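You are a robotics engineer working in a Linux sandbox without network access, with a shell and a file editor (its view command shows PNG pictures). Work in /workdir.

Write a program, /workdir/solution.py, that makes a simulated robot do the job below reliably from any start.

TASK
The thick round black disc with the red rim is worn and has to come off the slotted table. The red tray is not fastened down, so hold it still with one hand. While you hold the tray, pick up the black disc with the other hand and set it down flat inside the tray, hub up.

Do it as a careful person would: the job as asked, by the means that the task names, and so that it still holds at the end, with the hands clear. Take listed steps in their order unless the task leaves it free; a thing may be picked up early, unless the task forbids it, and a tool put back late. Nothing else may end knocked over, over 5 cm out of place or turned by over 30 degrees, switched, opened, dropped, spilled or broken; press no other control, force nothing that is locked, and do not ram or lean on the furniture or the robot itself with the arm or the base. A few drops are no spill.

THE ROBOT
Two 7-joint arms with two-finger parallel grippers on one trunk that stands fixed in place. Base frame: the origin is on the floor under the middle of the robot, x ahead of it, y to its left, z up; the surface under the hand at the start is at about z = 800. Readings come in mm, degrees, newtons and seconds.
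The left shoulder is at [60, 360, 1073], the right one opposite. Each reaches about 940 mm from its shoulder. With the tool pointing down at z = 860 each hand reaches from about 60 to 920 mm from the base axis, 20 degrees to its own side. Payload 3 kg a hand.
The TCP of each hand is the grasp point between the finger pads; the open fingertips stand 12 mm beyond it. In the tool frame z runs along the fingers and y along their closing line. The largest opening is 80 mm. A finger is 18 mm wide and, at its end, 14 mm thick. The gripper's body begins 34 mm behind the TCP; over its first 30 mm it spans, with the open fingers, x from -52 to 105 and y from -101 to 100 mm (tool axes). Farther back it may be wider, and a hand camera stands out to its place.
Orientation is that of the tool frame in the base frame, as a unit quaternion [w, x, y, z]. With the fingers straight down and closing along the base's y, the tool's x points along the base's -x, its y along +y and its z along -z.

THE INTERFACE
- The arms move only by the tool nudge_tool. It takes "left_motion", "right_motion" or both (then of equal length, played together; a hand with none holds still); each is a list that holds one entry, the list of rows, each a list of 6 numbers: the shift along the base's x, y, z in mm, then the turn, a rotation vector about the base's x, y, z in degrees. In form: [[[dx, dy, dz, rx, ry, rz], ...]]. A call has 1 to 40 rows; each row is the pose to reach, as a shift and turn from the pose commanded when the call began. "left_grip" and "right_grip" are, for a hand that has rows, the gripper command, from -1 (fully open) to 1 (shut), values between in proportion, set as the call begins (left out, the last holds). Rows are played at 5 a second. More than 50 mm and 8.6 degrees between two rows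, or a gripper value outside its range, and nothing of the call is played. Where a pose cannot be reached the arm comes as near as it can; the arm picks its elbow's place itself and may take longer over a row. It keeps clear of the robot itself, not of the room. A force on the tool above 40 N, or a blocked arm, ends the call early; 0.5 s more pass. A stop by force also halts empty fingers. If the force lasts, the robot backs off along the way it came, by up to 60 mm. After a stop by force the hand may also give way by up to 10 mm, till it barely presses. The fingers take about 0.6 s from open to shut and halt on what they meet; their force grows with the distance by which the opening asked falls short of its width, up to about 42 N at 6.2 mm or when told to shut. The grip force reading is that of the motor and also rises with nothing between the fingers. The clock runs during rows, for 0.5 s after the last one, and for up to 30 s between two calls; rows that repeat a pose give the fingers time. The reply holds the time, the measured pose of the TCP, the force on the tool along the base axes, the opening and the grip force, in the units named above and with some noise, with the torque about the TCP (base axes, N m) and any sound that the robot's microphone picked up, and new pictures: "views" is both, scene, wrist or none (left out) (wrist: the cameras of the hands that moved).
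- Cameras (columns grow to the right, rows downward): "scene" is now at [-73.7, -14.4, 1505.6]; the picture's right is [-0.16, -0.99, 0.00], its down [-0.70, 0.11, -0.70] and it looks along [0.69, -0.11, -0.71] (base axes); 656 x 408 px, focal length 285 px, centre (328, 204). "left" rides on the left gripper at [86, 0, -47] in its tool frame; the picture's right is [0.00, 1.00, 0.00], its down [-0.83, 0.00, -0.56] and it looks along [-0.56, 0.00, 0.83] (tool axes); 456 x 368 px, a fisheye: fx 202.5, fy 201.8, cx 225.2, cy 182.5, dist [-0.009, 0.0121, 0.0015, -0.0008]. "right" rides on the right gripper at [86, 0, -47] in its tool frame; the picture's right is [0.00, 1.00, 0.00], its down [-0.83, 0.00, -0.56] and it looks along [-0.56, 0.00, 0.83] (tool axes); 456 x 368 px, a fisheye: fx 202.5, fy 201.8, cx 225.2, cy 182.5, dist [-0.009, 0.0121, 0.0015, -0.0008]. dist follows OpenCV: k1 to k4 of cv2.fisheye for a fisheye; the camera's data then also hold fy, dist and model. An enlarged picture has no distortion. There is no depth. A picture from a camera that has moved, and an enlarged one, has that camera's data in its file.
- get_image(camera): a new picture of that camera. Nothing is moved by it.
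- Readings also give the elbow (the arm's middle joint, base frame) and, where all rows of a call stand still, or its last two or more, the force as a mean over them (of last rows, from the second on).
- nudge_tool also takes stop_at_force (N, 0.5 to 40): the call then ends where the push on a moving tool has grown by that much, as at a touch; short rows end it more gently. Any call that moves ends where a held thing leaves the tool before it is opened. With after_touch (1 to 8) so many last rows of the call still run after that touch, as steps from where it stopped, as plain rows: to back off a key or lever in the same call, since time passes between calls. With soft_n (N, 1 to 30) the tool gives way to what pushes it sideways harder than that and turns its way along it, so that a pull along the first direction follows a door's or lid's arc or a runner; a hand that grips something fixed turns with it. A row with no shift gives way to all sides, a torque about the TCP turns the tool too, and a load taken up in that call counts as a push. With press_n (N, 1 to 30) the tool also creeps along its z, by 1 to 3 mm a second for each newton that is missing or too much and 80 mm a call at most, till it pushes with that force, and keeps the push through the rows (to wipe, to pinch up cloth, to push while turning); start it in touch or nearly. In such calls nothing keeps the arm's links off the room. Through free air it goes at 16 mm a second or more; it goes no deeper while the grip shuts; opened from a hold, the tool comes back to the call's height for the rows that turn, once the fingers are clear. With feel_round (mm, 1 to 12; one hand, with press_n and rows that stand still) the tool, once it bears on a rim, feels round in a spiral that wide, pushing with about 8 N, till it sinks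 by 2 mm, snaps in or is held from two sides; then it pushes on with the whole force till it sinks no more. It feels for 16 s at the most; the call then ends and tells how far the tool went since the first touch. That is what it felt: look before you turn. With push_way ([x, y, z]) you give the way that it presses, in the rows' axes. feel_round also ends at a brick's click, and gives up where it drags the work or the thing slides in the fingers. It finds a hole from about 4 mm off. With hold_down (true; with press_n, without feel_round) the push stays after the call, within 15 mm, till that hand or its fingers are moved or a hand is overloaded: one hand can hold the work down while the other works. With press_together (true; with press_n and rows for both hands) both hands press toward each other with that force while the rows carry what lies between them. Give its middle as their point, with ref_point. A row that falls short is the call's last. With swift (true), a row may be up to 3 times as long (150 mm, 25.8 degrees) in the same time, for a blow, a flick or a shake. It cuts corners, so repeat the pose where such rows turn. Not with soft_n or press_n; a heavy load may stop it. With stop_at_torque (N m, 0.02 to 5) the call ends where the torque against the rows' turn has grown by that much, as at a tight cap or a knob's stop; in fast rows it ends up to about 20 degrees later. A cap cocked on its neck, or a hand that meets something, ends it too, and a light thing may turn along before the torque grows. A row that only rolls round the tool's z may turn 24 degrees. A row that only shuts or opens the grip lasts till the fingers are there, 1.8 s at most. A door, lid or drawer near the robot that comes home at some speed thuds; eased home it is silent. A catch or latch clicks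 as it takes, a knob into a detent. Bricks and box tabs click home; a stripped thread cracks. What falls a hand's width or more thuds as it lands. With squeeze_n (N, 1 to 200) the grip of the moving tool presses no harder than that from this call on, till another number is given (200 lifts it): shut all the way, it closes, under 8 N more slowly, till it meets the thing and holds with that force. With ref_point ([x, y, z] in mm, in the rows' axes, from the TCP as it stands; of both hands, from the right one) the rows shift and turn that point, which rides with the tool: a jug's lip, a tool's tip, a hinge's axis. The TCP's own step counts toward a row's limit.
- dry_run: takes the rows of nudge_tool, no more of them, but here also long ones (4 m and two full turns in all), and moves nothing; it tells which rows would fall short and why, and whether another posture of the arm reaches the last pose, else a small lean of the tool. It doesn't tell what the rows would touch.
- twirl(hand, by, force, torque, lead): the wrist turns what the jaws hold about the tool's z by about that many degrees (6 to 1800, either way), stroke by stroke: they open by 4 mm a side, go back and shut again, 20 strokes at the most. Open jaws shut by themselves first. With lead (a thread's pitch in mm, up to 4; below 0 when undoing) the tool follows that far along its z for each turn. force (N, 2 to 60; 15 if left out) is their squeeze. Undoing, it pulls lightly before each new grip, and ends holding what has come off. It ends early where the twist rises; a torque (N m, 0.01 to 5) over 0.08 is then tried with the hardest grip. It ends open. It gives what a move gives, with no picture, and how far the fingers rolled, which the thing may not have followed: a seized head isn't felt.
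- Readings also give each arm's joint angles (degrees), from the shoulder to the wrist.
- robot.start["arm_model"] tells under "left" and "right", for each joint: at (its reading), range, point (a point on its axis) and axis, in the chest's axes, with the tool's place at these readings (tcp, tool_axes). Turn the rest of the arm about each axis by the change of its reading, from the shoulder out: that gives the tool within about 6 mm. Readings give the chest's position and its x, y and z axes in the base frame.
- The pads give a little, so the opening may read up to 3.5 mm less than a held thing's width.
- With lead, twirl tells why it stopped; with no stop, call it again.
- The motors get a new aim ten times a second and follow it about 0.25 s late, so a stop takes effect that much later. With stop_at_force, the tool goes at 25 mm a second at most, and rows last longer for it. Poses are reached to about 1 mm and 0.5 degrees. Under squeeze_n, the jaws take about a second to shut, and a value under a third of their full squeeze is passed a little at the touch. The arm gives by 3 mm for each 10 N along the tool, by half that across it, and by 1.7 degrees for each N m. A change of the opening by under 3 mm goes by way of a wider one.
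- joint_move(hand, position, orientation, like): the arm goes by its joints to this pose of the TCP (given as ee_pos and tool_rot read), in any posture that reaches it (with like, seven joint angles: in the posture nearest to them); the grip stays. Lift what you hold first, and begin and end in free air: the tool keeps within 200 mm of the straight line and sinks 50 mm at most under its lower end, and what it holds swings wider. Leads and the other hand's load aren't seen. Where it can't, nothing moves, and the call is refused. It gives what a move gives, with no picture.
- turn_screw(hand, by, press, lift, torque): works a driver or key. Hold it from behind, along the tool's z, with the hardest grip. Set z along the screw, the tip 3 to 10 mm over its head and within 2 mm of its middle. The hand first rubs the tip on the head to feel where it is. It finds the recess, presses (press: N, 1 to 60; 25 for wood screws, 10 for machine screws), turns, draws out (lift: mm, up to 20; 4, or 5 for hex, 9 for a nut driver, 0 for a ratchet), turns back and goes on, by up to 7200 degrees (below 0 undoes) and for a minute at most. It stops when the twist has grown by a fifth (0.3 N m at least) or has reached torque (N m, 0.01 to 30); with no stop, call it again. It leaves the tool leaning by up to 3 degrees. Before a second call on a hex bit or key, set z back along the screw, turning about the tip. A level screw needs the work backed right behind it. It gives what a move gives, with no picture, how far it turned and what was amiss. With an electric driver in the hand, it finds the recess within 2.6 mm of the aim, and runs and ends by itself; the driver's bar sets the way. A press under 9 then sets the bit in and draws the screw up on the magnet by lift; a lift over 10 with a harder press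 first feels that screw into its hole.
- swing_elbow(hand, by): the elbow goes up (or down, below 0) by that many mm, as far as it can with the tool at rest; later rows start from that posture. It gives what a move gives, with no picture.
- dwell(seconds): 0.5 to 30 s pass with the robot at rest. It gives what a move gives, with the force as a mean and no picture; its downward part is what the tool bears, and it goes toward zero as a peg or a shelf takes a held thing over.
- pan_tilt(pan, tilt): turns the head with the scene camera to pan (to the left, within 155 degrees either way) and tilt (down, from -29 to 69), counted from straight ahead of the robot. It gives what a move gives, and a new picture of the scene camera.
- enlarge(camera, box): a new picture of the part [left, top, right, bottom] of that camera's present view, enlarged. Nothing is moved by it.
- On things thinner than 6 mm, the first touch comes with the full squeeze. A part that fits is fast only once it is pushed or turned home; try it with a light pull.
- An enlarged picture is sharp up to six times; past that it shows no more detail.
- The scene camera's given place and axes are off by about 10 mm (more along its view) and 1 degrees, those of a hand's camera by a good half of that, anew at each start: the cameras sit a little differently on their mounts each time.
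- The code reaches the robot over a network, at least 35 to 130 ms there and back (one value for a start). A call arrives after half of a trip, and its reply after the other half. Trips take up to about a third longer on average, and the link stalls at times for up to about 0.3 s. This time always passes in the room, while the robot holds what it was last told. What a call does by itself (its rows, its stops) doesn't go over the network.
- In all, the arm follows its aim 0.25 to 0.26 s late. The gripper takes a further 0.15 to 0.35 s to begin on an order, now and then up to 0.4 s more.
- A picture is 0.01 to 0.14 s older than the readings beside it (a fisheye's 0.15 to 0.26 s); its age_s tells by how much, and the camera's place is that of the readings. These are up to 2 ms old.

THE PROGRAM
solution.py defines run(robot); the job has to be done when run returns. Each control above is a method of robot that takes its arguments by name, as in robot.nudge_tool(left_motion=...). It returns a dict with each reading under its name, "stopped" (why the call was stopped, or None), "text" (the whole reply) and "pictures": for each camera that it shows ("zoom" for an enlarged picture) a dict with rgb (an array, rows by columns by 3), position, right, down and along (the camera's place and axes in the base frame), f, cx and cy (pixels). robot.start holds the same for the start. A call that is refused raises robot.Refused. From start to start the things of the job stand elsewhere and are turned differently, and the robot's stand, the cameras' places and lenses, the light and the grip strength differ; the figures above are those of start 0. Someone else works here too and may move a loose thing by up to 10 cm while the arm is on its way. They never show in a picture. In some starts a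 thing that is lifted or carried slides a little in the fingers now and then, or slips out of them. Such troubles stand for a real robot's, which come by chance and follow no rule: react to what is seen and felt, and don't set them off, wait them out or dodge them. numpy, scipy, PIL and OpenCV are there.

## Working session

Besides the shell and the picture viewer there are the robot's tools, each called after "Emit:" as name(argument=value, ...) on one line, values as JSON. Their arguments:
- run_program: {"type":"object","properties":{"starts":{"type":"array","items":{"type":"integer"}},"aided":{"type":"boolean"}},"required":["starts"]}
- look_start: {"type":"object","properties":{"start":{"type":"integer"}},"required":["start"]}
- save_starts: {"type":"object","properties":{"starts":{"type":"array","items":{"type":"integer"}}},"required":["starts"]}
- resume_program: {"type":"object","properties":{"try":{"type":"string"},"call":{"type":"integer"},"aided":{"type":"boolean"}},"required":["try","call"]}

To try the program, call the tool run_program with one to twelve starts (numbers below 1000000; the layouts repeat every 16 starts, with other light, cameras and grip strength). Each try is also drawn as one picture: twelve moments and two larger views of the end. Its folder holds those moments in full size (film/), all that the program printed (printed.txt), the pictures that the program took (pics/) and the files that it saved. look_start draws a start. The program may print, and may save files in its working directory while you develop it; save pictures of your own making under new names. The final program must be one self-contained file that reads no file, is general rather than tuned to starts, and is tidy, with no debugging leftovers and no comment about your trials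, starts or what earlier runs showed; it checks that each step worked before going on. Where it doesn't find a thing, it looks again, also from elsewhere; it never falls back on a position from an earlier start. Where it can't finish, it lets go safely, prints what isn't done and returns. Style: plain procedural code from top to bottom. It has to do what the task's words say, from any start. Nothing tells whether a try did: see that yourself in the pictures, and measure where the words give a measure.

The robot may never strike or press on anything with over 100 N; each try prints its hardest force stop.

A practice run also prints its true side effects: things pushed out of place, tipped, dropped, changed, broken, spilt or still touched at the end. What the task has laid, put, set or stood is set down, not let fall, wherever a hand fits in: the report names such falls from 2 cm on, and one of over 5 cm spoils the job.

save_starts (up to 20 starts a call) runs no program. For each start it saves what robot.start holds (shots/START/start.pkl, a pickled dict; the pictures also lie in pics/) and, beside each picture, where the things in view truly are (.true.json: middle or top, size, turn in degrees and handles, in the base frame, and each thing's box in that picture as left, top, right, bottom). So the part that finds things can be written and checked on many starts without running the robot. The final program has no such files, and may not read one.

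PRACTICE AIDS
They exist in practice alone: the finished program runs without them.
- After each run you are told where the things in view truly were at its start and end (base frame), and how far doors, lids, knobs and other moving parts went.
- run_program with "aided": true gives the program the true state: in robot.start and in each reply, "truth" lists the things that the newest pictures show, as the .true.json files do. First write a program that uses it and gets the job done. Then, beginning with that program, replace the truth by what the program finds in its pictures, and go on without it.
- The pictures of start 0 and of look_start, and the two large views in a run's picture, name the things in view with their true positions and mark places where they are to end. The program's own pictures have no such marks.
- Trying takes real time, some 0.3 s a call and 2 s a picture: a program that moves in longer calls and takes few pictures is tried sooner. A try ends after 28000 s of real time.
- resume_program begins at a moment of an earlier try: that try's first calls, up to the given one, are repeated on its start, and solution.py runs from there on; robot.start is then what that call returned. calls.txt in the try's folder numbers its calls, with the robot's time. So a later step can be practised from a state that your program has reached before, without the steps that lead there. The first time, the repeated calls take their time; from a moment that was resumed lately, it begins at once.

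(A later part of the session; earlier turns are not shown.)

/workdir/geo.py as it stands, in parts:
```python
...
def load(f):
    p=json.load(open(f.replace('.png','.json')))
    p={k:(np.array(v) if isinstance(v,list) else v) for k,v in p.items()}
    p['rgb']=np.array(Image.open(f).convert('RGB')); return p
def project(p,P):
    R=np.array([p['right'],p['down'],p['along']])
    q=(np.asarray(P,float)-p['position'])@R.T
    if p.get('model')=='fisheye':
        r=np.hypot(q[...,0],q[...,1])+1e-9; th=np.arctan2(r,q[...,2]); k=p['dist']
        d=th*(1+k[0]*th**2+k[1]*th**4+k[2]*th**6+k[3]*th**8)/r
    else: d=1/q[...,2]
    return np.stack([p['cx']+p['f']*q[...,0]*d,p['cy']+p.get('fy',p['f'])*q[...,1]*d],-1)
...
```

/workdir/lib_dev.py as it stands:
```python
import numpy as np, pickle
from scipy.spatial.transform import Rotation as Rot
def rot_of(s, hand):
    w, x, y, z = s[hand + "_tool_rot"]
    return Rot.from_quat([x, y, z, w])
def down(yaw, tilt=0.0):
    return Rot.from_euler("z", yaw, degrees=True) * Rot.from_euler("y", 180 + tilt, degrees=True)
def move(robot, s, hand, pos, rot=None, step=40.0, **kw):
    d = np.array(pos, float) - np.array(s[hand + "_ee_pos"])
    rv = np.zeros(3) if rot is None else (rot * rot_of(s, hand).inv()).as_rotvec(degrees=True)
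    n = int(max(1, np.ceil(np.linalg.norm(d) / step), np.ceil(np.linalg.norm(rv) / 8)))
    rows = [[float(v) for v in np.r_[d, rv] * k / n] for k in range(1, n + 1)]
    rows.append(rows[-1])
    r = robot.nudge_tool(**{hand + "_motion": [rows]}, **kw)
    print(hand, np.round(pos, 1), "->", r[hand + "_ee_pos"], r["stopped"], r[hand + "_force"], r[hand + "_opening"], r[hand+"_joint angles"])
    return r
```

View /workdir/pics/a.png

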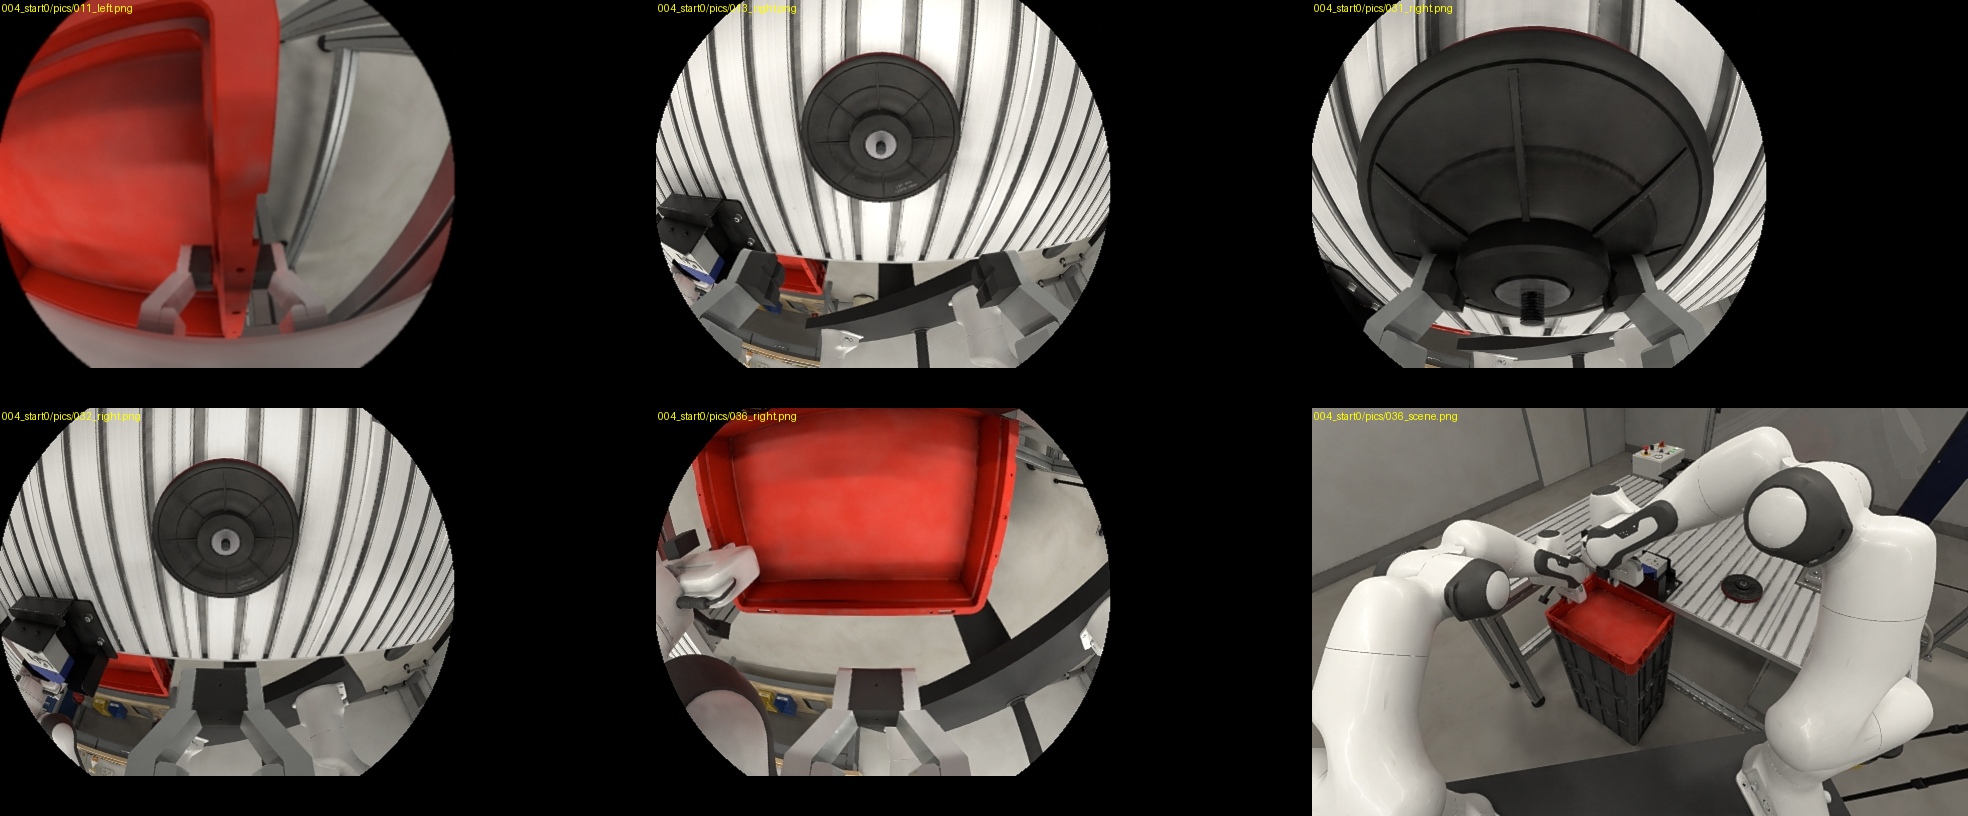

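```bash
cd /workdir; cat >> lib_dev.py <<'EOF'
def extra(s):
    return [l for l in s["text"].split("\n") if not l.startswith(("left_", "right_", "chest", "head", "t:"))]
def truth(s, name="round black disc"):
    return [(o["centre"], o["yaw"], o["tilt"]) for o in s.get("truth", []) if o["name"] == name and "centre" in o]
EOF
cat lib_dev.py > solution.py; cat >> solution.py <<'EOF'
def run(robot):
    s = robot.start
    d = np.array(s["right_ee_pos"]); t = np.array([649, -19, 717.])
    u = np.array([np.cos(np.radians(47)), np.sin(np.radians(47)), 0]); v = np.array([-u[1], u[0], 0])
    for z in (840, 855, 870, 900, 1000):
        s = move(robot, s, "right", [d[0], d[1], z], down(137), step=8, views="wrist")
        print(extra(s), truth(s), s["right_finger_force"])
        s = robot.dwell(seconds=1); print(s["right_mean force"], s["right_torque"])
    p = t - 45*u + 25*v
    s = move(robot, s, "right", [p[0], p[1], 1000], down(137), step=25)
    print(extra(s))
    for uu in (-45, -70, -90):
      for yaw in (137, 47, -43):
        q = t + uu*u + 25*v
        dd = np.array([q[0], q[1], 714]) - s["right_ee_pos"]
        r = robot.dry_run(right_motion=[[[dd[0], dd[1], 0, 0, 0, yaw-137]] + [[dd[0], dd[1], dd[2]*k/10, 0, 0, yaw-137] for k in range(1, 11)]])
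        print(uu, yaw, extra(r))
    s = move(robot, s, "right", [p[0], p[1], 750], down(137), views="both", step=25)
    print(extra(s))
EOF
```

```text
(no output)
```

Emit:
resume_program(try="runs/004_start0", call=25, aided=true)

```text
start 0: the program ran to its end; ended at 76 s after 21 calls; force stops 0; side effects: red tray is still touched; round black disc was let fall 3 cm into its place; picture: runs/005_start0/film.png
truly, at the start (base frame, mm): red tray middle [649.0, -19.0, 717.0], turned 137.0 degrees; round black disc middle [640.0, -503.0, 821.0], turned -140.0 degrees; red tray top [649.0, -19.0, 684.0], turned 137.0 degrees; worn sanding disc middle [640.0, -503.0, 800.0], turned -95.0 degrees; blue clamp jaw middle [715.0, -149.0, 867.0], slid to 0.0 (shut 0.0, open 5.0)
truly, at the end (base frame, mm): red tray middle [649.0, -19.0, 717.0], turned 137.0 degrees; round black disc middle [640.0, -504.0, 821.0], turned -143.0 degrees; red tray top [649.0, -19.0, 684.0], turned 137.0 degrees; blue clamp jaw middle [715.0, -149.0, 867.0], slid to 0.0 (shut 0.0, open 5.0); grey stacking crate middle [650.0, -20.0, 570.0], turned 137.0 degrees
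truly, parts that move: blue clamp jaw slides from 0 (shut) to 5 (open) mm: 0 at the start, 0 to 0 on the way, 0 at the end
.03, -0.02, 0.0]
right [ 639.4 -503.4  855. ] -> [638.8, -504.1, 855.8] None [-0.6, 0.2, -1.5] 53.1 [-23.9, 26.4, 10.0, 117.2, -7.0, 37.0, -146.4]
["right joints allow a turn about the tool's z of: [300.0, -90.0]"] [([639.0, -504.0, 847.0], -141.0, 1)] 41.6
[-0.17, 0.12, -1.44] [-0.03, 0.0, 0.03]
right [ 639.4 -503.4  870. ] -> [639.3, -503.8, 870.1] stopped in row 3 (right hand): the held thing left the tool; the commanded pose is now the measured one [-0.1, -0.2, -0.6] 0.0 [-24.2, 24.8, 10.3, 117.2, -6.6, 38.6, -146.6]
["right joints allow a turn about the tool's z of: [300.0, -90.0]", 'stopped in row 3 (right hand): the held thing left the tool; the commanded pose is now the measured one'] [([640.0, -504.0, 821.0], -143.0, 0)] 32.2
[-0.11, -0.12, -0.07] [-0.02, -0.04, -0.03]
right [ 639.4 -503.4  900. ] -> [640.2, -503.9, 898.9] None [-0.8, 0.4, -0.2] 0.0 [-24.6, 21.8, 11.0, 116.8, -5.7, 41.9, -147.1]
["right joints allow a turn about the tool's z of: [300.0, -90.0]"] [([640.0, -504.0, 821.0], -143.0, 0)] 33.0
[0.07, 0.07, 0.07] [0.0, -0.01, 0.02]
right [ 639.4 -503.4 1000. ] -> [638.5, -503.2, 1000.8] None [0.3, 0.7, 0.1] 0.0 [-25.3, 12.5, 12.0, 113.4, -3.5, 54.3, -148.5]
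["right joints allow a turn about the tool's z of: [270.0, -60.0]"] [([640.0, -504.0, 821.0], -143.0, 0)] 32.3
[0.04, 0.11, -0.17] [0.03, -0.02, 0.01]
right [ 600.   -34.9 1000. ] -> [599.9, -34.2, 999.9] None [-0.5, 0.0, -0.1] 0.0 [5.8, 20.1, 27.9, 105.0, -11.0, 57.6, -98.7]
["right joints allow a turn about the tool's z of: [230.0, -130.0]"]
-45 137 ['right hand would fall short: row 4, 5, 6, 7, 8, 9, 10, 11 (row 4: the arm would meet the other arm; short by 25.0 mm and 0.0 degrees; another posture of the arm reaches the last pose)']
-45 47 ['every row is in reach']
-45 -43 ['right hand would fall short: row 4, 5, 6, 7, 8, 9, 10, 11 (row 4: the arm would meet the other arm; short by 21.0 mm and 0.0 degrees; another posture of the arm reaches the last pose)']
-70 137 ['every row is in reach']
-70 47 ['every row is in reach']
-70 -43 ['every row is in reach']
-90 137 ['every row is in reach']
-90 47 ['every row is in reach']
-90 -43 ['every row is in reach']
right [600.  -34.9 750. ] -> [599.7, -35.0, 936.5] None [-0.4, 0.9, 0.5] 0.0 [6.8, 25.0, 26.4, 108.0, -14.1, 50.2, -96.8]
['right hand out of reach, approached as far as the arm can: row 3 (row 3: the arm would meet the other arm; short by 10.0 mm and 0.0 degrees)', "right joints allow a turn about the tool's z of: [120.0, 0.0]"]
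```

```bash
cd /workdir; python3 - <<'EOF'
import re
s=open('lib_dev.py').read()
s=s.replace('180 + tilt','180 - tilt')
s=s.replace('''r[hand + "_opening"], r[hand+"_joint angles"])''','''r[hand + "_opening"], r[hand+"_joint angles"], [e for e in extra(r) if "allow" not in e and "stopped" not in e])''')
open('lib_dev.py','w').write(s)
from lib_dev import *
print(down(180,30).as_matrix().round(2), down(180,-30).as_matrix().round(2))
EOF
cat lib_dev.py > solution.py; cat >> solution.py <<'EOF'
def run(robot):
    s = robot.start
    T = {}
    for o in s["truth"]:
        T.setdefault(o["name"], o)
    d = np.array(T["round black disc"]["centre"]); t = np.array(T["red tray"]["centre"])
    u = np.array([np.cos(np.radians(47)), np.sin(np.radians(47)), 0]); v = np.array([-u[1], u[0], 0])
    p = t + 190*u + 100*v
    s = move(robot, s, "left", [p[0], p[1], 950], down(-43))
    s = move(robot, s, "left", [p[0], p[1], 790], down(-43))
    s = move(robot, s, "left", [p[0], p[1], 745], down(-43), stop_at_force=5)
    s = robot.nudge_tool(left_motion=[[[0]*6]*6], left_grip=1, squeeze_n=30, views="both")
    print(s["left_opening"], s["left_mean force"], s["left_ee_pos"], truth(s, "red tray"))
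    s = move(robot, s, "right", [750, -361, 1000], down(90))
    s = move(robot, s, "right", [750, -361, 1000], down(180))
    def dry(poses):
        rows = []
        for q, R in poses:
            rows.append([float(x) for x in np.r_[np.array(q) - s["right_ee_pos"], (R * rot_of(s, "right").inv()).as_rotvec(degrees=True)]])
        return [e[-110:] for e in extra(robot.dry_run(right_motion=[rows]))]
    for yaw in (180, 160, 137):
        for tilt in (20, 25, 30, 35, 40, 45):
            R = down(yaw, -tilt)
            print(yaw, tilt, dry([([d[0]-60, d[1], 950], R), ([d[0], d[1], 900], R), ([d[0], d[1], 832], R)]))
    for tilt in (0, 15, 30, 40):
        for yaw in (92, 137, 160, 182, 205, 227):
            ok = []
            for uu in (-80, -55, -30, -5):
                q = t + uu*u + 22*v
                R = down(yaw, -tilt)
                e = dry([([q[0], q[1], z], R) for z in (960, 900, 850, 800, 750, 714)])
                ok.append("ok" if "every row" in e[0] else ("arm" if "other arm" in e[0] else e[0]))
            print(tilt, yaw, ok)
    R = down(180, -32)
    s = move(robot, s, "right", [d[0]-40, d[1], 950], R, views="wrist")
    s = move(robot, s, "right", [d[0], d[1], 885], R, views="wrist")
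    s = move(robot, s, "right", [d[0], d[1], 820], R, step=3, stop_at_force=3, views="wrist")
    s = move(robot, s, "right", [d[0], d[1], s["right_ee_pos"][2]+1], R, views="wrist")
    s = robot.nudge_tool(right_motion=[[[0]*6]*5], right_grip=1, views="wrist")
    print(s["right_opening"], s["right_finger_force"], truth(s))
    s = move(robot, s, "right", [d[0]-30, d[1], 960], R, step=15, views="wrist")
    print(s["right_opening"], s["right_finger_force"], truth(s))
EOF
```

```text
[[ 0.87 -0.   -0.5 ]
 [-0.   -1.    0.  ]
 [-0.5   0.   -0.87]] [[ 0.87 -0.    0.5 ]
 [-0.   -1.   -0.  ]
 [ 0.5   0.   -0.87]]
```

Emit:
run_program(starts=[15], aided=true)

```text
start 15: the program ran to its end; ended at 33 s after 126 calls; force stops 0; side effects: red tray is still touched; black disc is still touched; picture: runs/006_start15/film.png
truly, at the start (base frame, mm): red tray middle [614.0, 16.0, 717.0], turned 137.0 degrees; round black disc middle [936.0, -361.0, 821.0], turned 20.0 degrees; red tray top [614.0, 16.0, 684.0], turned 137.0 degrees; blue clamp jaw middle [679.0, -113.0, 867.0], slid to 0.0 (shut 0.0, open 5.0)
truly, at the end (base frame, mm): red tray middle [614.0, 16.0, 717.0], turned 137.0 degrees; round black disc middle [906.0, -361.0, 948.0], turned 20.0 degrees; red tray top [614.0, 16.0, 684.0], turned 137.0 degrees; worn sanding disc middle [906.0, -361.0, 928.0], turned 65.0 degrees; grey stacking crate middle [614.0, 16.0, 570.0], turned 137.0 degrees; magazine lid middle [1235.0, -426.0, 971.0], turned to -0.0 degrees (shut 0.0, open 97.0); blue clamp jaw middle [679.0, -113.0, 867.0], slid to 0.0 (shut 0.0, open 5.0); medium sanding disc middle [1247.0, -434.0, 961.0], turned 131.0 degrees
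truly, parts that move: blue clamp jaw slides from 0 (shut) to 5 (open) mm: 0 at the start, 0 to 0 on the way, 0 at the end; magazine lid turns from 0 (shut) to 97 (open) degrees: -0 at the start, -0 to -0 on the way, -0 at the end
with the tool turned by [10.0, 11.0, -3.0] degrees about the base axes)']
15 137 ['ok', 'ok', 'ok', 'arm']
15 160 ['ok', 'ok', 'arm', 'arm']
15 182 ['ok', 'ok', 'ok', 'arm']
15 205 ['ok', 'ok', 'ok', 'arm']
15 227 ['ok', 'ok', 'ok', 'ok']
30 92 ['eaches the last pose from here; it does with the tool turned by [0.0, -13.0, 7.0] degrees about the base axes)', 'eaches the last pose from here; it does with the tool turned by [0.0, -13.0, 7.0] degrees about the base axes)', 'aches the last pose from here; it does with the tool turned by [1.0, -26.0, 15.0] degrees about the base axes)', 'aches the last pose from here; it does with the tool turned by [1.0, -26.0, 15.0] degrees about the base axes)']
30 137 ['ok', 'ok', 'arm', 'eaches the last pose from here; it does with the tool turned by [10.0, -9.0, 7.0] degrees about the base axes)']
30 160 ['ok', 'ok', 'arm', 'arm']
30 182 ['ok', 'ok', 'ok', 'arm']
30 205 ['ok', 'ok', 'ok', 'ok']
30 227 ['ok', 'ok', 'ok', 'ok']
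40 92 ['aches the last pose from here; it does with the tool turned by [0.0, -12.0, 10.0] degrees about the base axes)', 'aches the last pose from here; it does with the tool turned by [-10.0, -9.0, 7.0] degrees about the base axes)', 'aches the last pose from here; it does with the tool turned by [1.0, -23.0, 19.0] degrees about the base axes)', 'aches the last pose from here; it does with the tool turned by [1.0, -23.0, 19.0] degrees about the base axes)']
40 137 ['ok', 'arm', 'arm', 'arm']
40 160 ['ok', 'ok', 'arm', 'arm']
40 182 ['ok', 'ok', 'ok', 'arm']
40 205 ['ok', 'ok', 'ok', 'ok']
40 227 ['ok', 'ok', 'ok', 'ok']
right [ 896. -361.  950.] -> [896.2, -361.3, 950.6] None [0.9, -0.6, -0.3] 79.9 [-11.5, 48.5, 14.9, 76.0, -20.2, 25.8, -168.8] []
right [ 936. -361.  885.] -> [935.6, -359.8, 884.9] None [-0.3, 0.2, -0.2] 79.9 [-8.7, 64.5, 14.4, 57.1, -20.6, 27.9, -170.7] []
right [ 936. -361.  820.] -> [935.9, -362.0, 831.3] stopped in row 20 (right hand): the force on the tool changed by as much as was asked; the commanded pose now lies on the row's line, as far along as the tool got [0.3, 0.2, 0.2] 79.9 [-8.0, 71.3, 13.7, 52.6, -21.2, 25.5, -170.8] []
right [ 936.  -361.   832.3] -> [936.1, -360.3, 832.4] None [0.5, -0.5, -0.5] 79.9 [-7.9, 71.3, 13.9, 52.1, -21.0, 26.4, -170.9] []
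53.5 20.8 [([936.0, -360.0, 821.0], 20.0, 0)]
right [ 906. -361.  960.] -> [906.1, -361.3, 960.1] None [0.6, 0.5, -0.6] 53.5 [-12.1, 50.1, 16.6, 72.2, -21.4, 28.2, -168.9] []
53.5 21.2 [([906.0, -361.0, 948.0], 20.0, 0)]
```

```bash
cd /workdir; cat runs/006_start15/printed.txt | cut -c1-260
```

```text
left [670.4 223.2 950. ] -> [670.6, 224.0, 949.8] None [0.6, 0.2, 0.4] 80.0 [10.9, 20.9, 1.8, 108.7, -1.0, 50.6, -29.8] []
left [670.4 223.2 790. ] -> [669.8, 222.9, 790.9] None [0.9, 0.6, 0.3] 80.0 [10.8, 37.4, 1.9, 109.4, -1.6, 33.1, -29.3] []
left [670.4 223.2 745. ] -> [670.9, 221.9, 744.4] None [0.4, -0.4, -0.6] 80.0 [11.4, 43.6, 1.3, 106.9, -2.3, 29.5, -28.6] []
18.2 [0.11, -0.07, -0.26] [670.8, 221.9, 744.4] [([614.0, 16.0, 717.0], 137.0, 0)]
right [ 750 -361 1000] -> [750.0, -361.3, 999.5] None [-0.2, 0.0, -0.5] 79.9 [-4.6, 28.6, 5.5, 89.0, -2.9, 62.5, -88.4] []
right [ 750 -361 1000] -> [750.2, -360.8, 1000.3] None [-0.3, 0.6, 0.9] 79.9 [-16.0, 29.7, 19.7, 89.2, -11.1, 62.7, -173.7] []
180 20 ['ow 2: the arm is stretched; short by 5.0 mm and 0.0 degrees; no clear posture reaches the last pose from here)']
180 25 ['every row is in reach']
180 30 ['every row is in reach']
180 35 ['every row is in reach']
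180 40 ['every row is in reach']
180 45 ['every row is in reach']
160 20 ['w 2: the arm is stretched; short by 10.0 mm and 0.0 degrees; no clear posture reaches the last pose from here)']
160 25 ['every row is in reach']
160 30 ['every row is in reach']
160 35 ['every row is in reach']
160 40 ['every row is in reach']
160 45 ['every row is in reach']
137 20 ['w 2: the arm is stretched; short by 26.0 mm and 0.0 degrees; no clear posture reaches the last pose from here)']
137 25 ['w 2: the arm is stretched; short by 13.0 mm and 0.0 degrees; no clear posture reaches the last pose from here)']
137 30 ['w 3: the arm is stretched; short by 45.0 mm and 0.0 degrees; no clear posture reaches the last pose from here)']
137 35 ['every row is in reach']
137 40 ['every row is in reach']
137 45 ['every row is in reach']
0 92 ['ok', 'ok', 'ok', 'ok']
0 137 ['ok', 'ok', 'ok', 'ok']
0 160 ['ok', 'ok', 'ok', 'ok']
0 182 ['ok', 'ok', 'ok', 'arm']
0 205 ['ok', 'ok', 'ok', 'arm']
0 227 ['ok', 'ok', 'ok', 'ok']
15 92 ['ok', 'ok', 'ok', 'aches the last pose from here; it does with the tool turned by [10.0, 11.0, -3.0] degrees about the base axes)']
15 137 ['ok', 'ok', 'ok', 'arm']
15 160 ['ok', 'ok', 'arm', 'arm']
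15 182 ['ok', 'ok', 'ok', 'arm']
15 205 ['ok', 'ok', 'ok', 'arm']
15 227 ['ok', 'ok', 'ok', 'ok']
30 92 ['eaches the last pose from here; it does with the tool turned by [0.0, -13.0, 7.0] degrees about the base axes)', 'eaches the last pose from here; it does with the tool turned by [0.0, -13.0, 7.0] degrees about the base axes)', 'aches the last pose from
30 137 ['ok', 'ok', 'arm', 'eaches the last pose from here; it does with the tool turned by [10.0, -9.0, 7.0] degrees about the base axes)']
30 160 ['ok', 'ok', 'arm', 'arm']
30 182 ['ok', 'ok', 'ok', 'arm']
30 205 ['ok', 'ok', 'ok', 'ok']
30 227 ['ok', 'ok', 'ok', 'ok']
40 92 ['aches the last pose from here; it does with the tool turned by [0.0, -12.0, 10.0] degrees about the base axes)', 'aches the last pose from here; it does with the tool turned by [-10.0, -9.0, 7.0] degrees about the base axes)', 'aches the last pose from
40 137 ['ok', 'arm', 'arm', 'arm']
40 160 ['ok', 'ok', 'arm', 'arm']
40 182 ['ok', 'ok', 'ok', 'arm']
40 205 ['ok', 'ok', 'ok', 'ok']
40 227 ['ok', 'ok', 'ok', 'ok']
right [ 896. -361.  950.] -> [896.2, -361.3, 950.6] None [0.9, -0.6, -0.3] 79.9 [-11.5, 48.5, 14.9, 76.0, -20.2, 25.8, -168.8] []
right [ 936. -361.  885.] -> [935.6, -359.8, 884.9] None [-0.3, 0.2, -0.2] 79.9 [-8.7, 64.5, 14.4, 57.1, -20.6, 27.9, -170.7] []
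right [ 936. -361.  820.] -> [935.9, -362.0, 831.3] stopped in row 20 (right hand): the force on the tool changed by as much as was asked; the commanded pose now lies on the row's line, as far along as the tool got [0.3, 0.2, 0.2] 79.9 [-8.0, 71.3, 13.7, 52.6,
right [ 936.  -361.   832.3] -> [936.1, -360.3, 832.4] None [0.5, -0.5, -0.5] 79.9 [-7.9, 71.3, 13.9, 52.1, -21.0, 26.4, -170.9] []
53.5 20.8 [([936.0, -360.0, 821.0], 20.0, 0)]
right [ 906. -361.  960.] -> [906.1, -361.3, 960.1] None [0.6, 0.5, -0.6] 53.5 [-12.1, 50.1, 16.6, 72.2, -21.4, 28.2, -168.9] []
53.5 21.2 [([906.0, -361.0, 948.0], 20.0, 0)]
```

```bash
cd /workdir; cat > main.py <<'EOF'
"""Hold the red tray with the left hand and set the black disc into it with the right hand.

Lengths are in mm, angles in degrees, places in the base frame.
A disc pose is (x, y, z of its underside). A tray pose is (x, y, z of its rim, heading), the
heading being the direction across the tray from the table's side to the open side.
A mount is the error of a hand camera's given place and axes (shift, rotation vector).
"""
import cv2
import numpy as np
from scipy.optimize import least_squares
from scipy.spatial.transform import Rotation

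TABLE_Z = 800.0
RIGHT_SHOULDER = np.array([60.0, -360.0, 1073.0])
UP = np.array([0.0, 0.0, 1.0])

# The disc: radius and height of its lower edge, its upper edge and the washer on its hub.
DISC_FOOT, DISC_EDGE, DISC_WASHER = (75.0, 1.5), (72.5, 19.0), (14.0, 41.0)
DISC_BACK = 17.0
HUB_WIDTH = 54.0

# The tray: half its outer length and width, its depth, the height and thickness of its walls.
TRAY_HALF = np.array([197.5, 149.0])
TRAY_DEPTH, WALL_HEIGHT, WALL_WIDTH = 70.0, 66.0, 18.0

HOLD_SPOT = (190.0, 100.0)   # on the left end wall, near the open corner (along, across)
CARRY_Z = TABLE_Z + 165.0    # at this TCP height the disc clears the clamp
TRIES = 6

# Places from which a hand's camera searches for a thing that is not in view.
LEFT_LOOKOUTS = [(520, 100, 1100), (650, 150, 1080), (420, 0, 1100), (500, 300, 1100)]
RIGHT_LOOKOUTS = [(620, -380, 1080), (760, -280, 1050), (720, -540, 1050), (450, -420, 1080)]


# ---------------------------------------------------------------- cameras

def eye(pic, mount):
    """The camera's place and axes, corrected by its mount."""
    axes = np.array([pic["right"], pic["down"], pic["along"]], float)
    turn = Rotation.from_rotvec(mount[3:], degrees=True).as_matrix()
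    return np.asarray(pic["position"]) + mount[:3] @ axes, turn @ axes


def colours_at(pic, mount, points):
    """The colours at a 2-D array of points; NaN where out of view or behind the own fingers."""
    place, axes = eye(pic, mount)
    x, y, z = np.moveaxis((points - place) @ axes.T, -1, 0)
    if pic.get("model") == "fisheye":
        off = np.hypot(x, y) + 1e-9
        angle = np.arctan2(off, z)
        scale = angle * np.polyval([*pic["dist"][::-1], 1.0], angle ** 2) / off
        low = np.degrees(np.arctan2(y, z))
        hidden = (angle > 1.05) | (low > 35) | ((low > 14) & (np.abs(x) > 0.25 * np.hypot(y, z)))
    else:
        scale, hidden = 1.0 / np.maximum(z, 1.0), z < 1.0
    cols = (pic["cx"] + pic["f"] * x * scale).astype(np.float32)
    rows = (pic["cy"] + pic.get("fy", pic["f"]) * y * scale).astype(np.float32)
    height, width = pic["rgb"].shape[:2]
    colours = cv2.remap(pic["rgb"].astype(np.float32), cols, rows, cv2.INTER_LINEAR)
    colours[hidden | (cols < 1) | (cols > width - 2) | (rows < 1) | (rows > height - 2)] = np.nan
    return colours


def plan_view(pic, mount, level, cell):
    """The picture as seen from above on a level plane in front of the robot, and that grid."""
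    xs, ys = np.meshgrid(np.arange(150, 1200, cell), np.arange(-900, 650, cell), indexing="ij")
    grid = np.dstack([xs, ys, np.full(xs.shape, level)])
    return colours_at(pic, mount, grid), grid


def brightness(colours):
    """The red channel: high on both the table and the tray, low on the disc."""
    return colours[..., 0]


def paleness(colours):
    """Low on the red tray, near zero on everything grey."""
    return (colours[..., 1] + colours[..., 2]) / 2 - colours[..., 0]


def trace(pic, mount, points, normals, shade, reach):
    """Near each point, the steepest rise of the shade along the normal, as a camera ray.

    Also tells which points are in view and at which of them an edge was found.
    """
    steps = np.linspace(-reach, reach, 41)
    values = shade(colours_at(pic, mount, points[:, None] + steps[:, None] * normals[:, None]))
    seen = np.isfinite(values).all(axis=1)
    values = cv2.GaussianBlur(np.nan_to_num(values), (9, 1), 1.5)
    rise = values[:, 4:] - values[:, :-4]
    best = rise.argmax(axis=1)
    found = seen & (np.ptp(values, axis=1) > 12) & (best > 0) & (best < rise.shape[1] - 1)
    place, axes = eye(pic, mount)
    return (points + steps[best + 2, None] * normals - place) @ axes.T, seen, found


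def misses(pic, mount, outline, pose, rays):
    """How far each traced ray passes from its place on the outline."""
    place, axes = eye(pic, mount)
    points, normals = outline(pose, place)
    rays = rays @ axes
    hits = place + rays * ((points[:, 2] - place[2]) / rays[:, 2])[:, None]
    return ((hits - points) * normals).sum(axis=1)


def fit(pics, mount, outline, shade, pose, spread, calibrate=False, reaches=(22, 12, 6, 5)):
    """Fit a pose to the edges in the pictures; views from unlike sides also give the mount.

    spread says how far each number of the pose may be off. Returns the pose, the mount and,
    for each picture, which outline points are in view and which of them lie on an edge.
    """
    count = len(pose)
    first = np.r_[pose, mount]
    leeway = np.r_[spread, [4, 4, 6, 0.6, 0.6, 0.6] if calibrate else np.zeros(6)]
    free = leeway > 0
    change = np.zeros(free.sum())

    def unpack(change):
        values = first.copy()
        values[free] += change * leeway[free]
        return values[:count], values[count:]

    def errors(change):
        pose, mount = unpack(change)
        parts = [misses(pic, mount, outline, pose, rays)[found]
                 for pic, (rays, _, found) in zip(pics, traces)]
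        off = np.concatenate(parts)
        damped = np.sign(off) * np.sqrt(np.log1p((off / (reach / 5)) ** 2)) * reach / 5
        return np.r_[0.5 * damped, change]

    for reach in reaches:
        pose, mount = unpack(change)
        traces = [trace(pic, mount, *outline(pose, eye(pic, mount)[0]), shade, reach)
                  for pic in pics]
        change = least_squares(errors, change, max_nfev=20).x
    pose, mount = unpack(change)
    marks = [(seen, found & (np.abs(misses(pic, mount, outline, pose, rays)) < 2.5))
             for pic, (rays, seen, found) in zip(pics, traces)]
    return pose, mount, marks


def borne_out(mark, part=slice(None), share=0.6, least=12):
    """Whether enough of the visible points in this part of an outline lie on an edge."""
    seen, on_edge = mark
    return on_edge[part].sum() >= max(least, share * seen[part].sum())


# ---------------------------------------------------------------- the tray

def tray_axes(tray):
    """Unit vectors along the tray (to the left) and across it (to the open side)."""
    sin, cos = np.sin(np.radians(tray[3])), np.cos(np.radians(tray[3]))
    return np.array([[sin, -cos, 0.0], [cos, sin, 0.0]])


def on_tray(tray, along, across, above):
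    return tray[:3] + np.array([along, across]) @ tray_axes(tray) + above * UP


def tray_outline(tray, place):
    """30 points on each of the left end, the open side and the right end, with their normals.

    The fourth side lies under the table. A wall seen from outside ends at its foot.
    """
    length, width = TRAY_HALF
    ends, side = np.linspace(-85, width - 22, 30), np.linspace(22 - length, length - 22, 30)
    flat = np.vstack([np.c_[np.full(30, length), ends], np.c_[side, np.full(30, width)],
                      np.c_[np.full(30, -length), ends]])
    points = tray[:3] + flat @ tray_axes(tray)
    normals = np.repeat([[1, 0], [0, 1], [-1, 0]], 30, axis=0) @ tray_axes(tray)
    points[((place - points) * normals).sum(axis=1) > 0, 2] -= WALL_HEIGHT
    return points, normals


def spot_tray(pic, mount):
    """A rough tray pose from the largest red patch, or None."""
    level = TABLE_Z - 50
    colours, grid = plan_view(pic, mount, level, 4.0)
    red = (-paleness(colours) > 0.45 * brightness(colours)) & (brightness(colours) > 40)
    red = cv2.morphologyEx(red.astype(np.uint8), cv2.MORPH_OPEN, np.ones((5, 5), np.uint8))
    count, labels, stats, _ = cv2.connectedComponentsWithStats(red)
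    if count < 2:
        return None
    patch = grid[labels == 1 + stats[1:, cv2.CC_STAT_AREA].argmax()][:, :2]
    if len(patch) * 4.0 ** 2 < TRAY_HALF.prod():
        return None
    centre, sides, angle = cv2.minAreaRect(patch.astype(np.float32))
    tray = np.array([*centre, level, angle + (90 if sides[0] > sides[1] else 0)])
    if tray_axes(tray)[1, :2] @ centre > 0:
        tray[3] += 180
    tray[3] %= 360
    return tray


def tray_fits(mark):
    """Whether the left end and the open side are both where the pose puts them."""
    return borne_out(mark, slice(0, 30), least=6) and borne_out(mark, slice(30, 60), least=6)


# ---------------------------------------------------------------- the disc

def ring(count):
    angles = np.linspace(0, 2 * np.pi, count, endpoint=False)
    return np.c_[np.cos(angles), np.sin(angles), np.zeros(count)]


def disc_outline(disc, place):
    """72 points on the disc's silhouette, then 24 round its washer; normals point to the light."""
    out, small = ring(72), ring(24)
    foot = disc + DISC_FOOT[0] * out + DISC_FOOT[1] * UP
    edge = disc + DISC_EDGE[0] * out + DISC_EDGE[1] * UP
    slopes = [((p - place) * out).sum(axis=1) / (place[2] - p[:, 2]) for p in (foot, edge)]
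    silhouette = np.where((slopes[0] > slopes[1])[:, None], foot, edge)
    washer = disc + DISC_WASHER[0] * small + DISC_WASHER[1] * UP
    return np.vstack([silhouette, washer]), np.vstack([out, -0.4 * small])


def disc_fits(mark):
    """Whether the silhouette and the washer both agree with a disc that lies flat, hub up."""
    return borne_out(mark, slice(0, 72), 0.55, 20) and borne_out(mark, slice(72, 96), 0.4, 0)


def spot_disc(pic, mount, level):
    """The pose of the disc on a surface at this level, or None: a dark round patch that fits."""
    cell = 4.0
    colours, grid = plan_view(pic, mount, level + DISC_BACK, cell)
    light = cv2.blur(np.log(brightness(colours) + 10).clip(0, 6), (1, 1))
    light = cv2.GaussianBlur(light, (3, 3), 0)
    contrast = []
    for way in ring(24)[:, :2]:
        near, mid, far = (np.roll(light, -np.round(way * r / cell).astype(int), (0, 1))
                          for r in (35, 60, 98))
        contrast.append(np.clip((far - np.maximum(near, mid)) / 0.6, 0, 1))
    score = np.nansum(contrast, axis=0) / np.maximum(np.isfinite(contrast).sum(axis=0), 18)
    score = cv2.GaussianBlur(score, (7, 7), 0)
    for _ in range(3):
        best = np.unravel_index(score.argmax(), score.shape)
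        if score[best] < 0.35:
            break
        guess = grid[best] - DISC_BACK * UP
        disc, _, marks = fit([pic], mount, disc_outline, brightness, guess, [30, 30, 6])
        if disc_fits(marks[0]):
            return disc
        score[np.linalg.norm(grid - grid[best], axis=2) < 50] = 0
    return None
EOF
cat > t_coarse.py <<'EOF'
import pickle, json, time, sys, numpy as np
from main import *
Z=np.zeros(6)
for i in map(int,sys.argv[1:]):
    s=pickle.load(open(f'shots/{i}/start.pkl','rb'))
    T={}
    for c in ['scene','left','right']:
        for o in json.load(open(f'shots/{i}/pics/000_{c}.true.json'))['things']:
            if 'centre' in o: T[o['name']]=np.array(o['centre'])
    out=[]
    t0=time.time()
    for c in ['left','scene']:
        t=spot_tray(s['pictures'][c],Z)
        out.append(None if t is None else (np.round(t[:2]-T['red tray'][:2]),round(t[3])))
    for c in ['right','scene','left']:
        d=spot_disc(s['pictures'][c],Z,800.)
        out.append(None if d is None else np.round(d-np.r_[T['round black disc'][:2],800]))
    print(i,*out,round(time.time()-t0,2))
EOF
python3 t_coarse.py $(seq 0 15)
```

```text
0 (array([-5., 10.]), 138) (array([13., -2.]), 137) None None None 1.5
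1 (array([-9.,  1.]), 136) (array([ 9., -9.]), 136) None None None 0.91
2 (array([-23.,  -0.]), 135) (array([-12.,  -8.]), 137) None None None 1.51
3 (array([-6., 10.]), 137) (array([-19.,   4.]), 137) None None None 0.59
4 (array([-5., 12.]), 137) (array([-16.,   1.]), 137) None None None 0.74
5 (array([-16.,   8.]), 136) (array([-32.,   7.]), 137) None None None 1.31
6 (array([-0.,  1.]), 137) (array([-23.,  19.]), 135) None None None 1.38
7 (array([-15.,   6.]), 137) (array([-15.,  -9.]), 137) [ 14.   3. -11.] None None 0.97
8 (array([-0.,  2.]), 137) (array([-49.,  17.]), 135) None None None 0.94
9 (array([-2., -1.]), 138) (array([-27.,   2.]), 138) None None None 0.94
10 (array([-9.,  5.]), 137) (array([-17.,  -1.]), 137) None None None 0.83
11 (array([-8.,  3.]), 137) (array([-25.,   4.]), 137) [-10.   6.  -8.] None None 1.6
12 (array([-8., -1.]), 136) (array([-34.,   3.]), 137) None None None 0.81
13 (array([-6.,  8.]), 137) (array([-21.,   7.]), 137) None None None 0.72
14 (array([-8.,  5.]), 137) (array([-34., -12.]), 137) None None None 1.06
15 (array([2., 4.]), 138) (array([-23.,  11.]), 137) None None None 1.7
```

```bash
cd /workdir; cat > t_over.py <<'EOF'
import main, geo, numpy as np, cv2, sys
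from main import *
from PIL import Image
def overlay(pic,mount,outline,shade,pose,reach=5,S=3):
    place,axes=eye(pic,mount)
    q=dict(pic,position=place,right=axes[0],down=axes[1],along=axes[2])
    pts,n=outline(pose,place)
    rays,seen,found=trace(pic,mount,pts,n,shade,reach)
    im=cv2.resize((255*(pic['rgb']/255)**0.7).astype(np.uint8),None,fx=S,fy=S,interpolation=cv2.INTER_CUBIC)
    uv=geo.project(q,pts); ev=geo.project(q,place+rays@axes)
    for a,b,s,f in zip(uv,ev,seen,found):
        cv2.circle(im,tuple(np.round((a+.5)*S-.5).astype(int)),1,(0,255,0) if s else (0,0,255),-1)
        if f: cv2.circle(im,tuple(np.round((b+.5)*S-.5).astype(int)),1,(255,255,0),-1)
    return im
if __name__=='__main__':
    fs=['runs/003_start0/pics/001_right.png','runs/003_start0/pics/002_right.png','runs/004_start0/pics/013_right.png','runs/003_start0/pics/004_right.png']
    pics=[geo.load(f) for f in fs]
    d,m,marks=fit(pics,np.zeros(6),disc_outline,brightness,np.array([640,-503,800.]),[30,30,1],True)
    print(d,m,[(a.sum(),b[:72].sum(),b[72:].sum()) for a,b in marks])
    ims=[overlay(p,m,disc_outline,brightness,d)[60:1060,250:1100] for p in pics]
    Image.fromarray(np.vstack([np.hstack(ims[:2]),np.hstack(ims[2:])])).save('pics/a.png')
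EOF
python3 t_over.py
```

```text
[ 638.64576996 -502.37147724  800.24893194] [ 1.77148804  7.72973146 22.60500545  0.23477436  0.07954855  0.24899416] [(np.int64(96), np.int64(63), np.int64(14)), (np.int64(85), np.int64(56), np.int64(10)), (np.int64(96), np.int64(63), np.int64(15)), (np.int64(50), np.int64(27), np.int64(4))]
```

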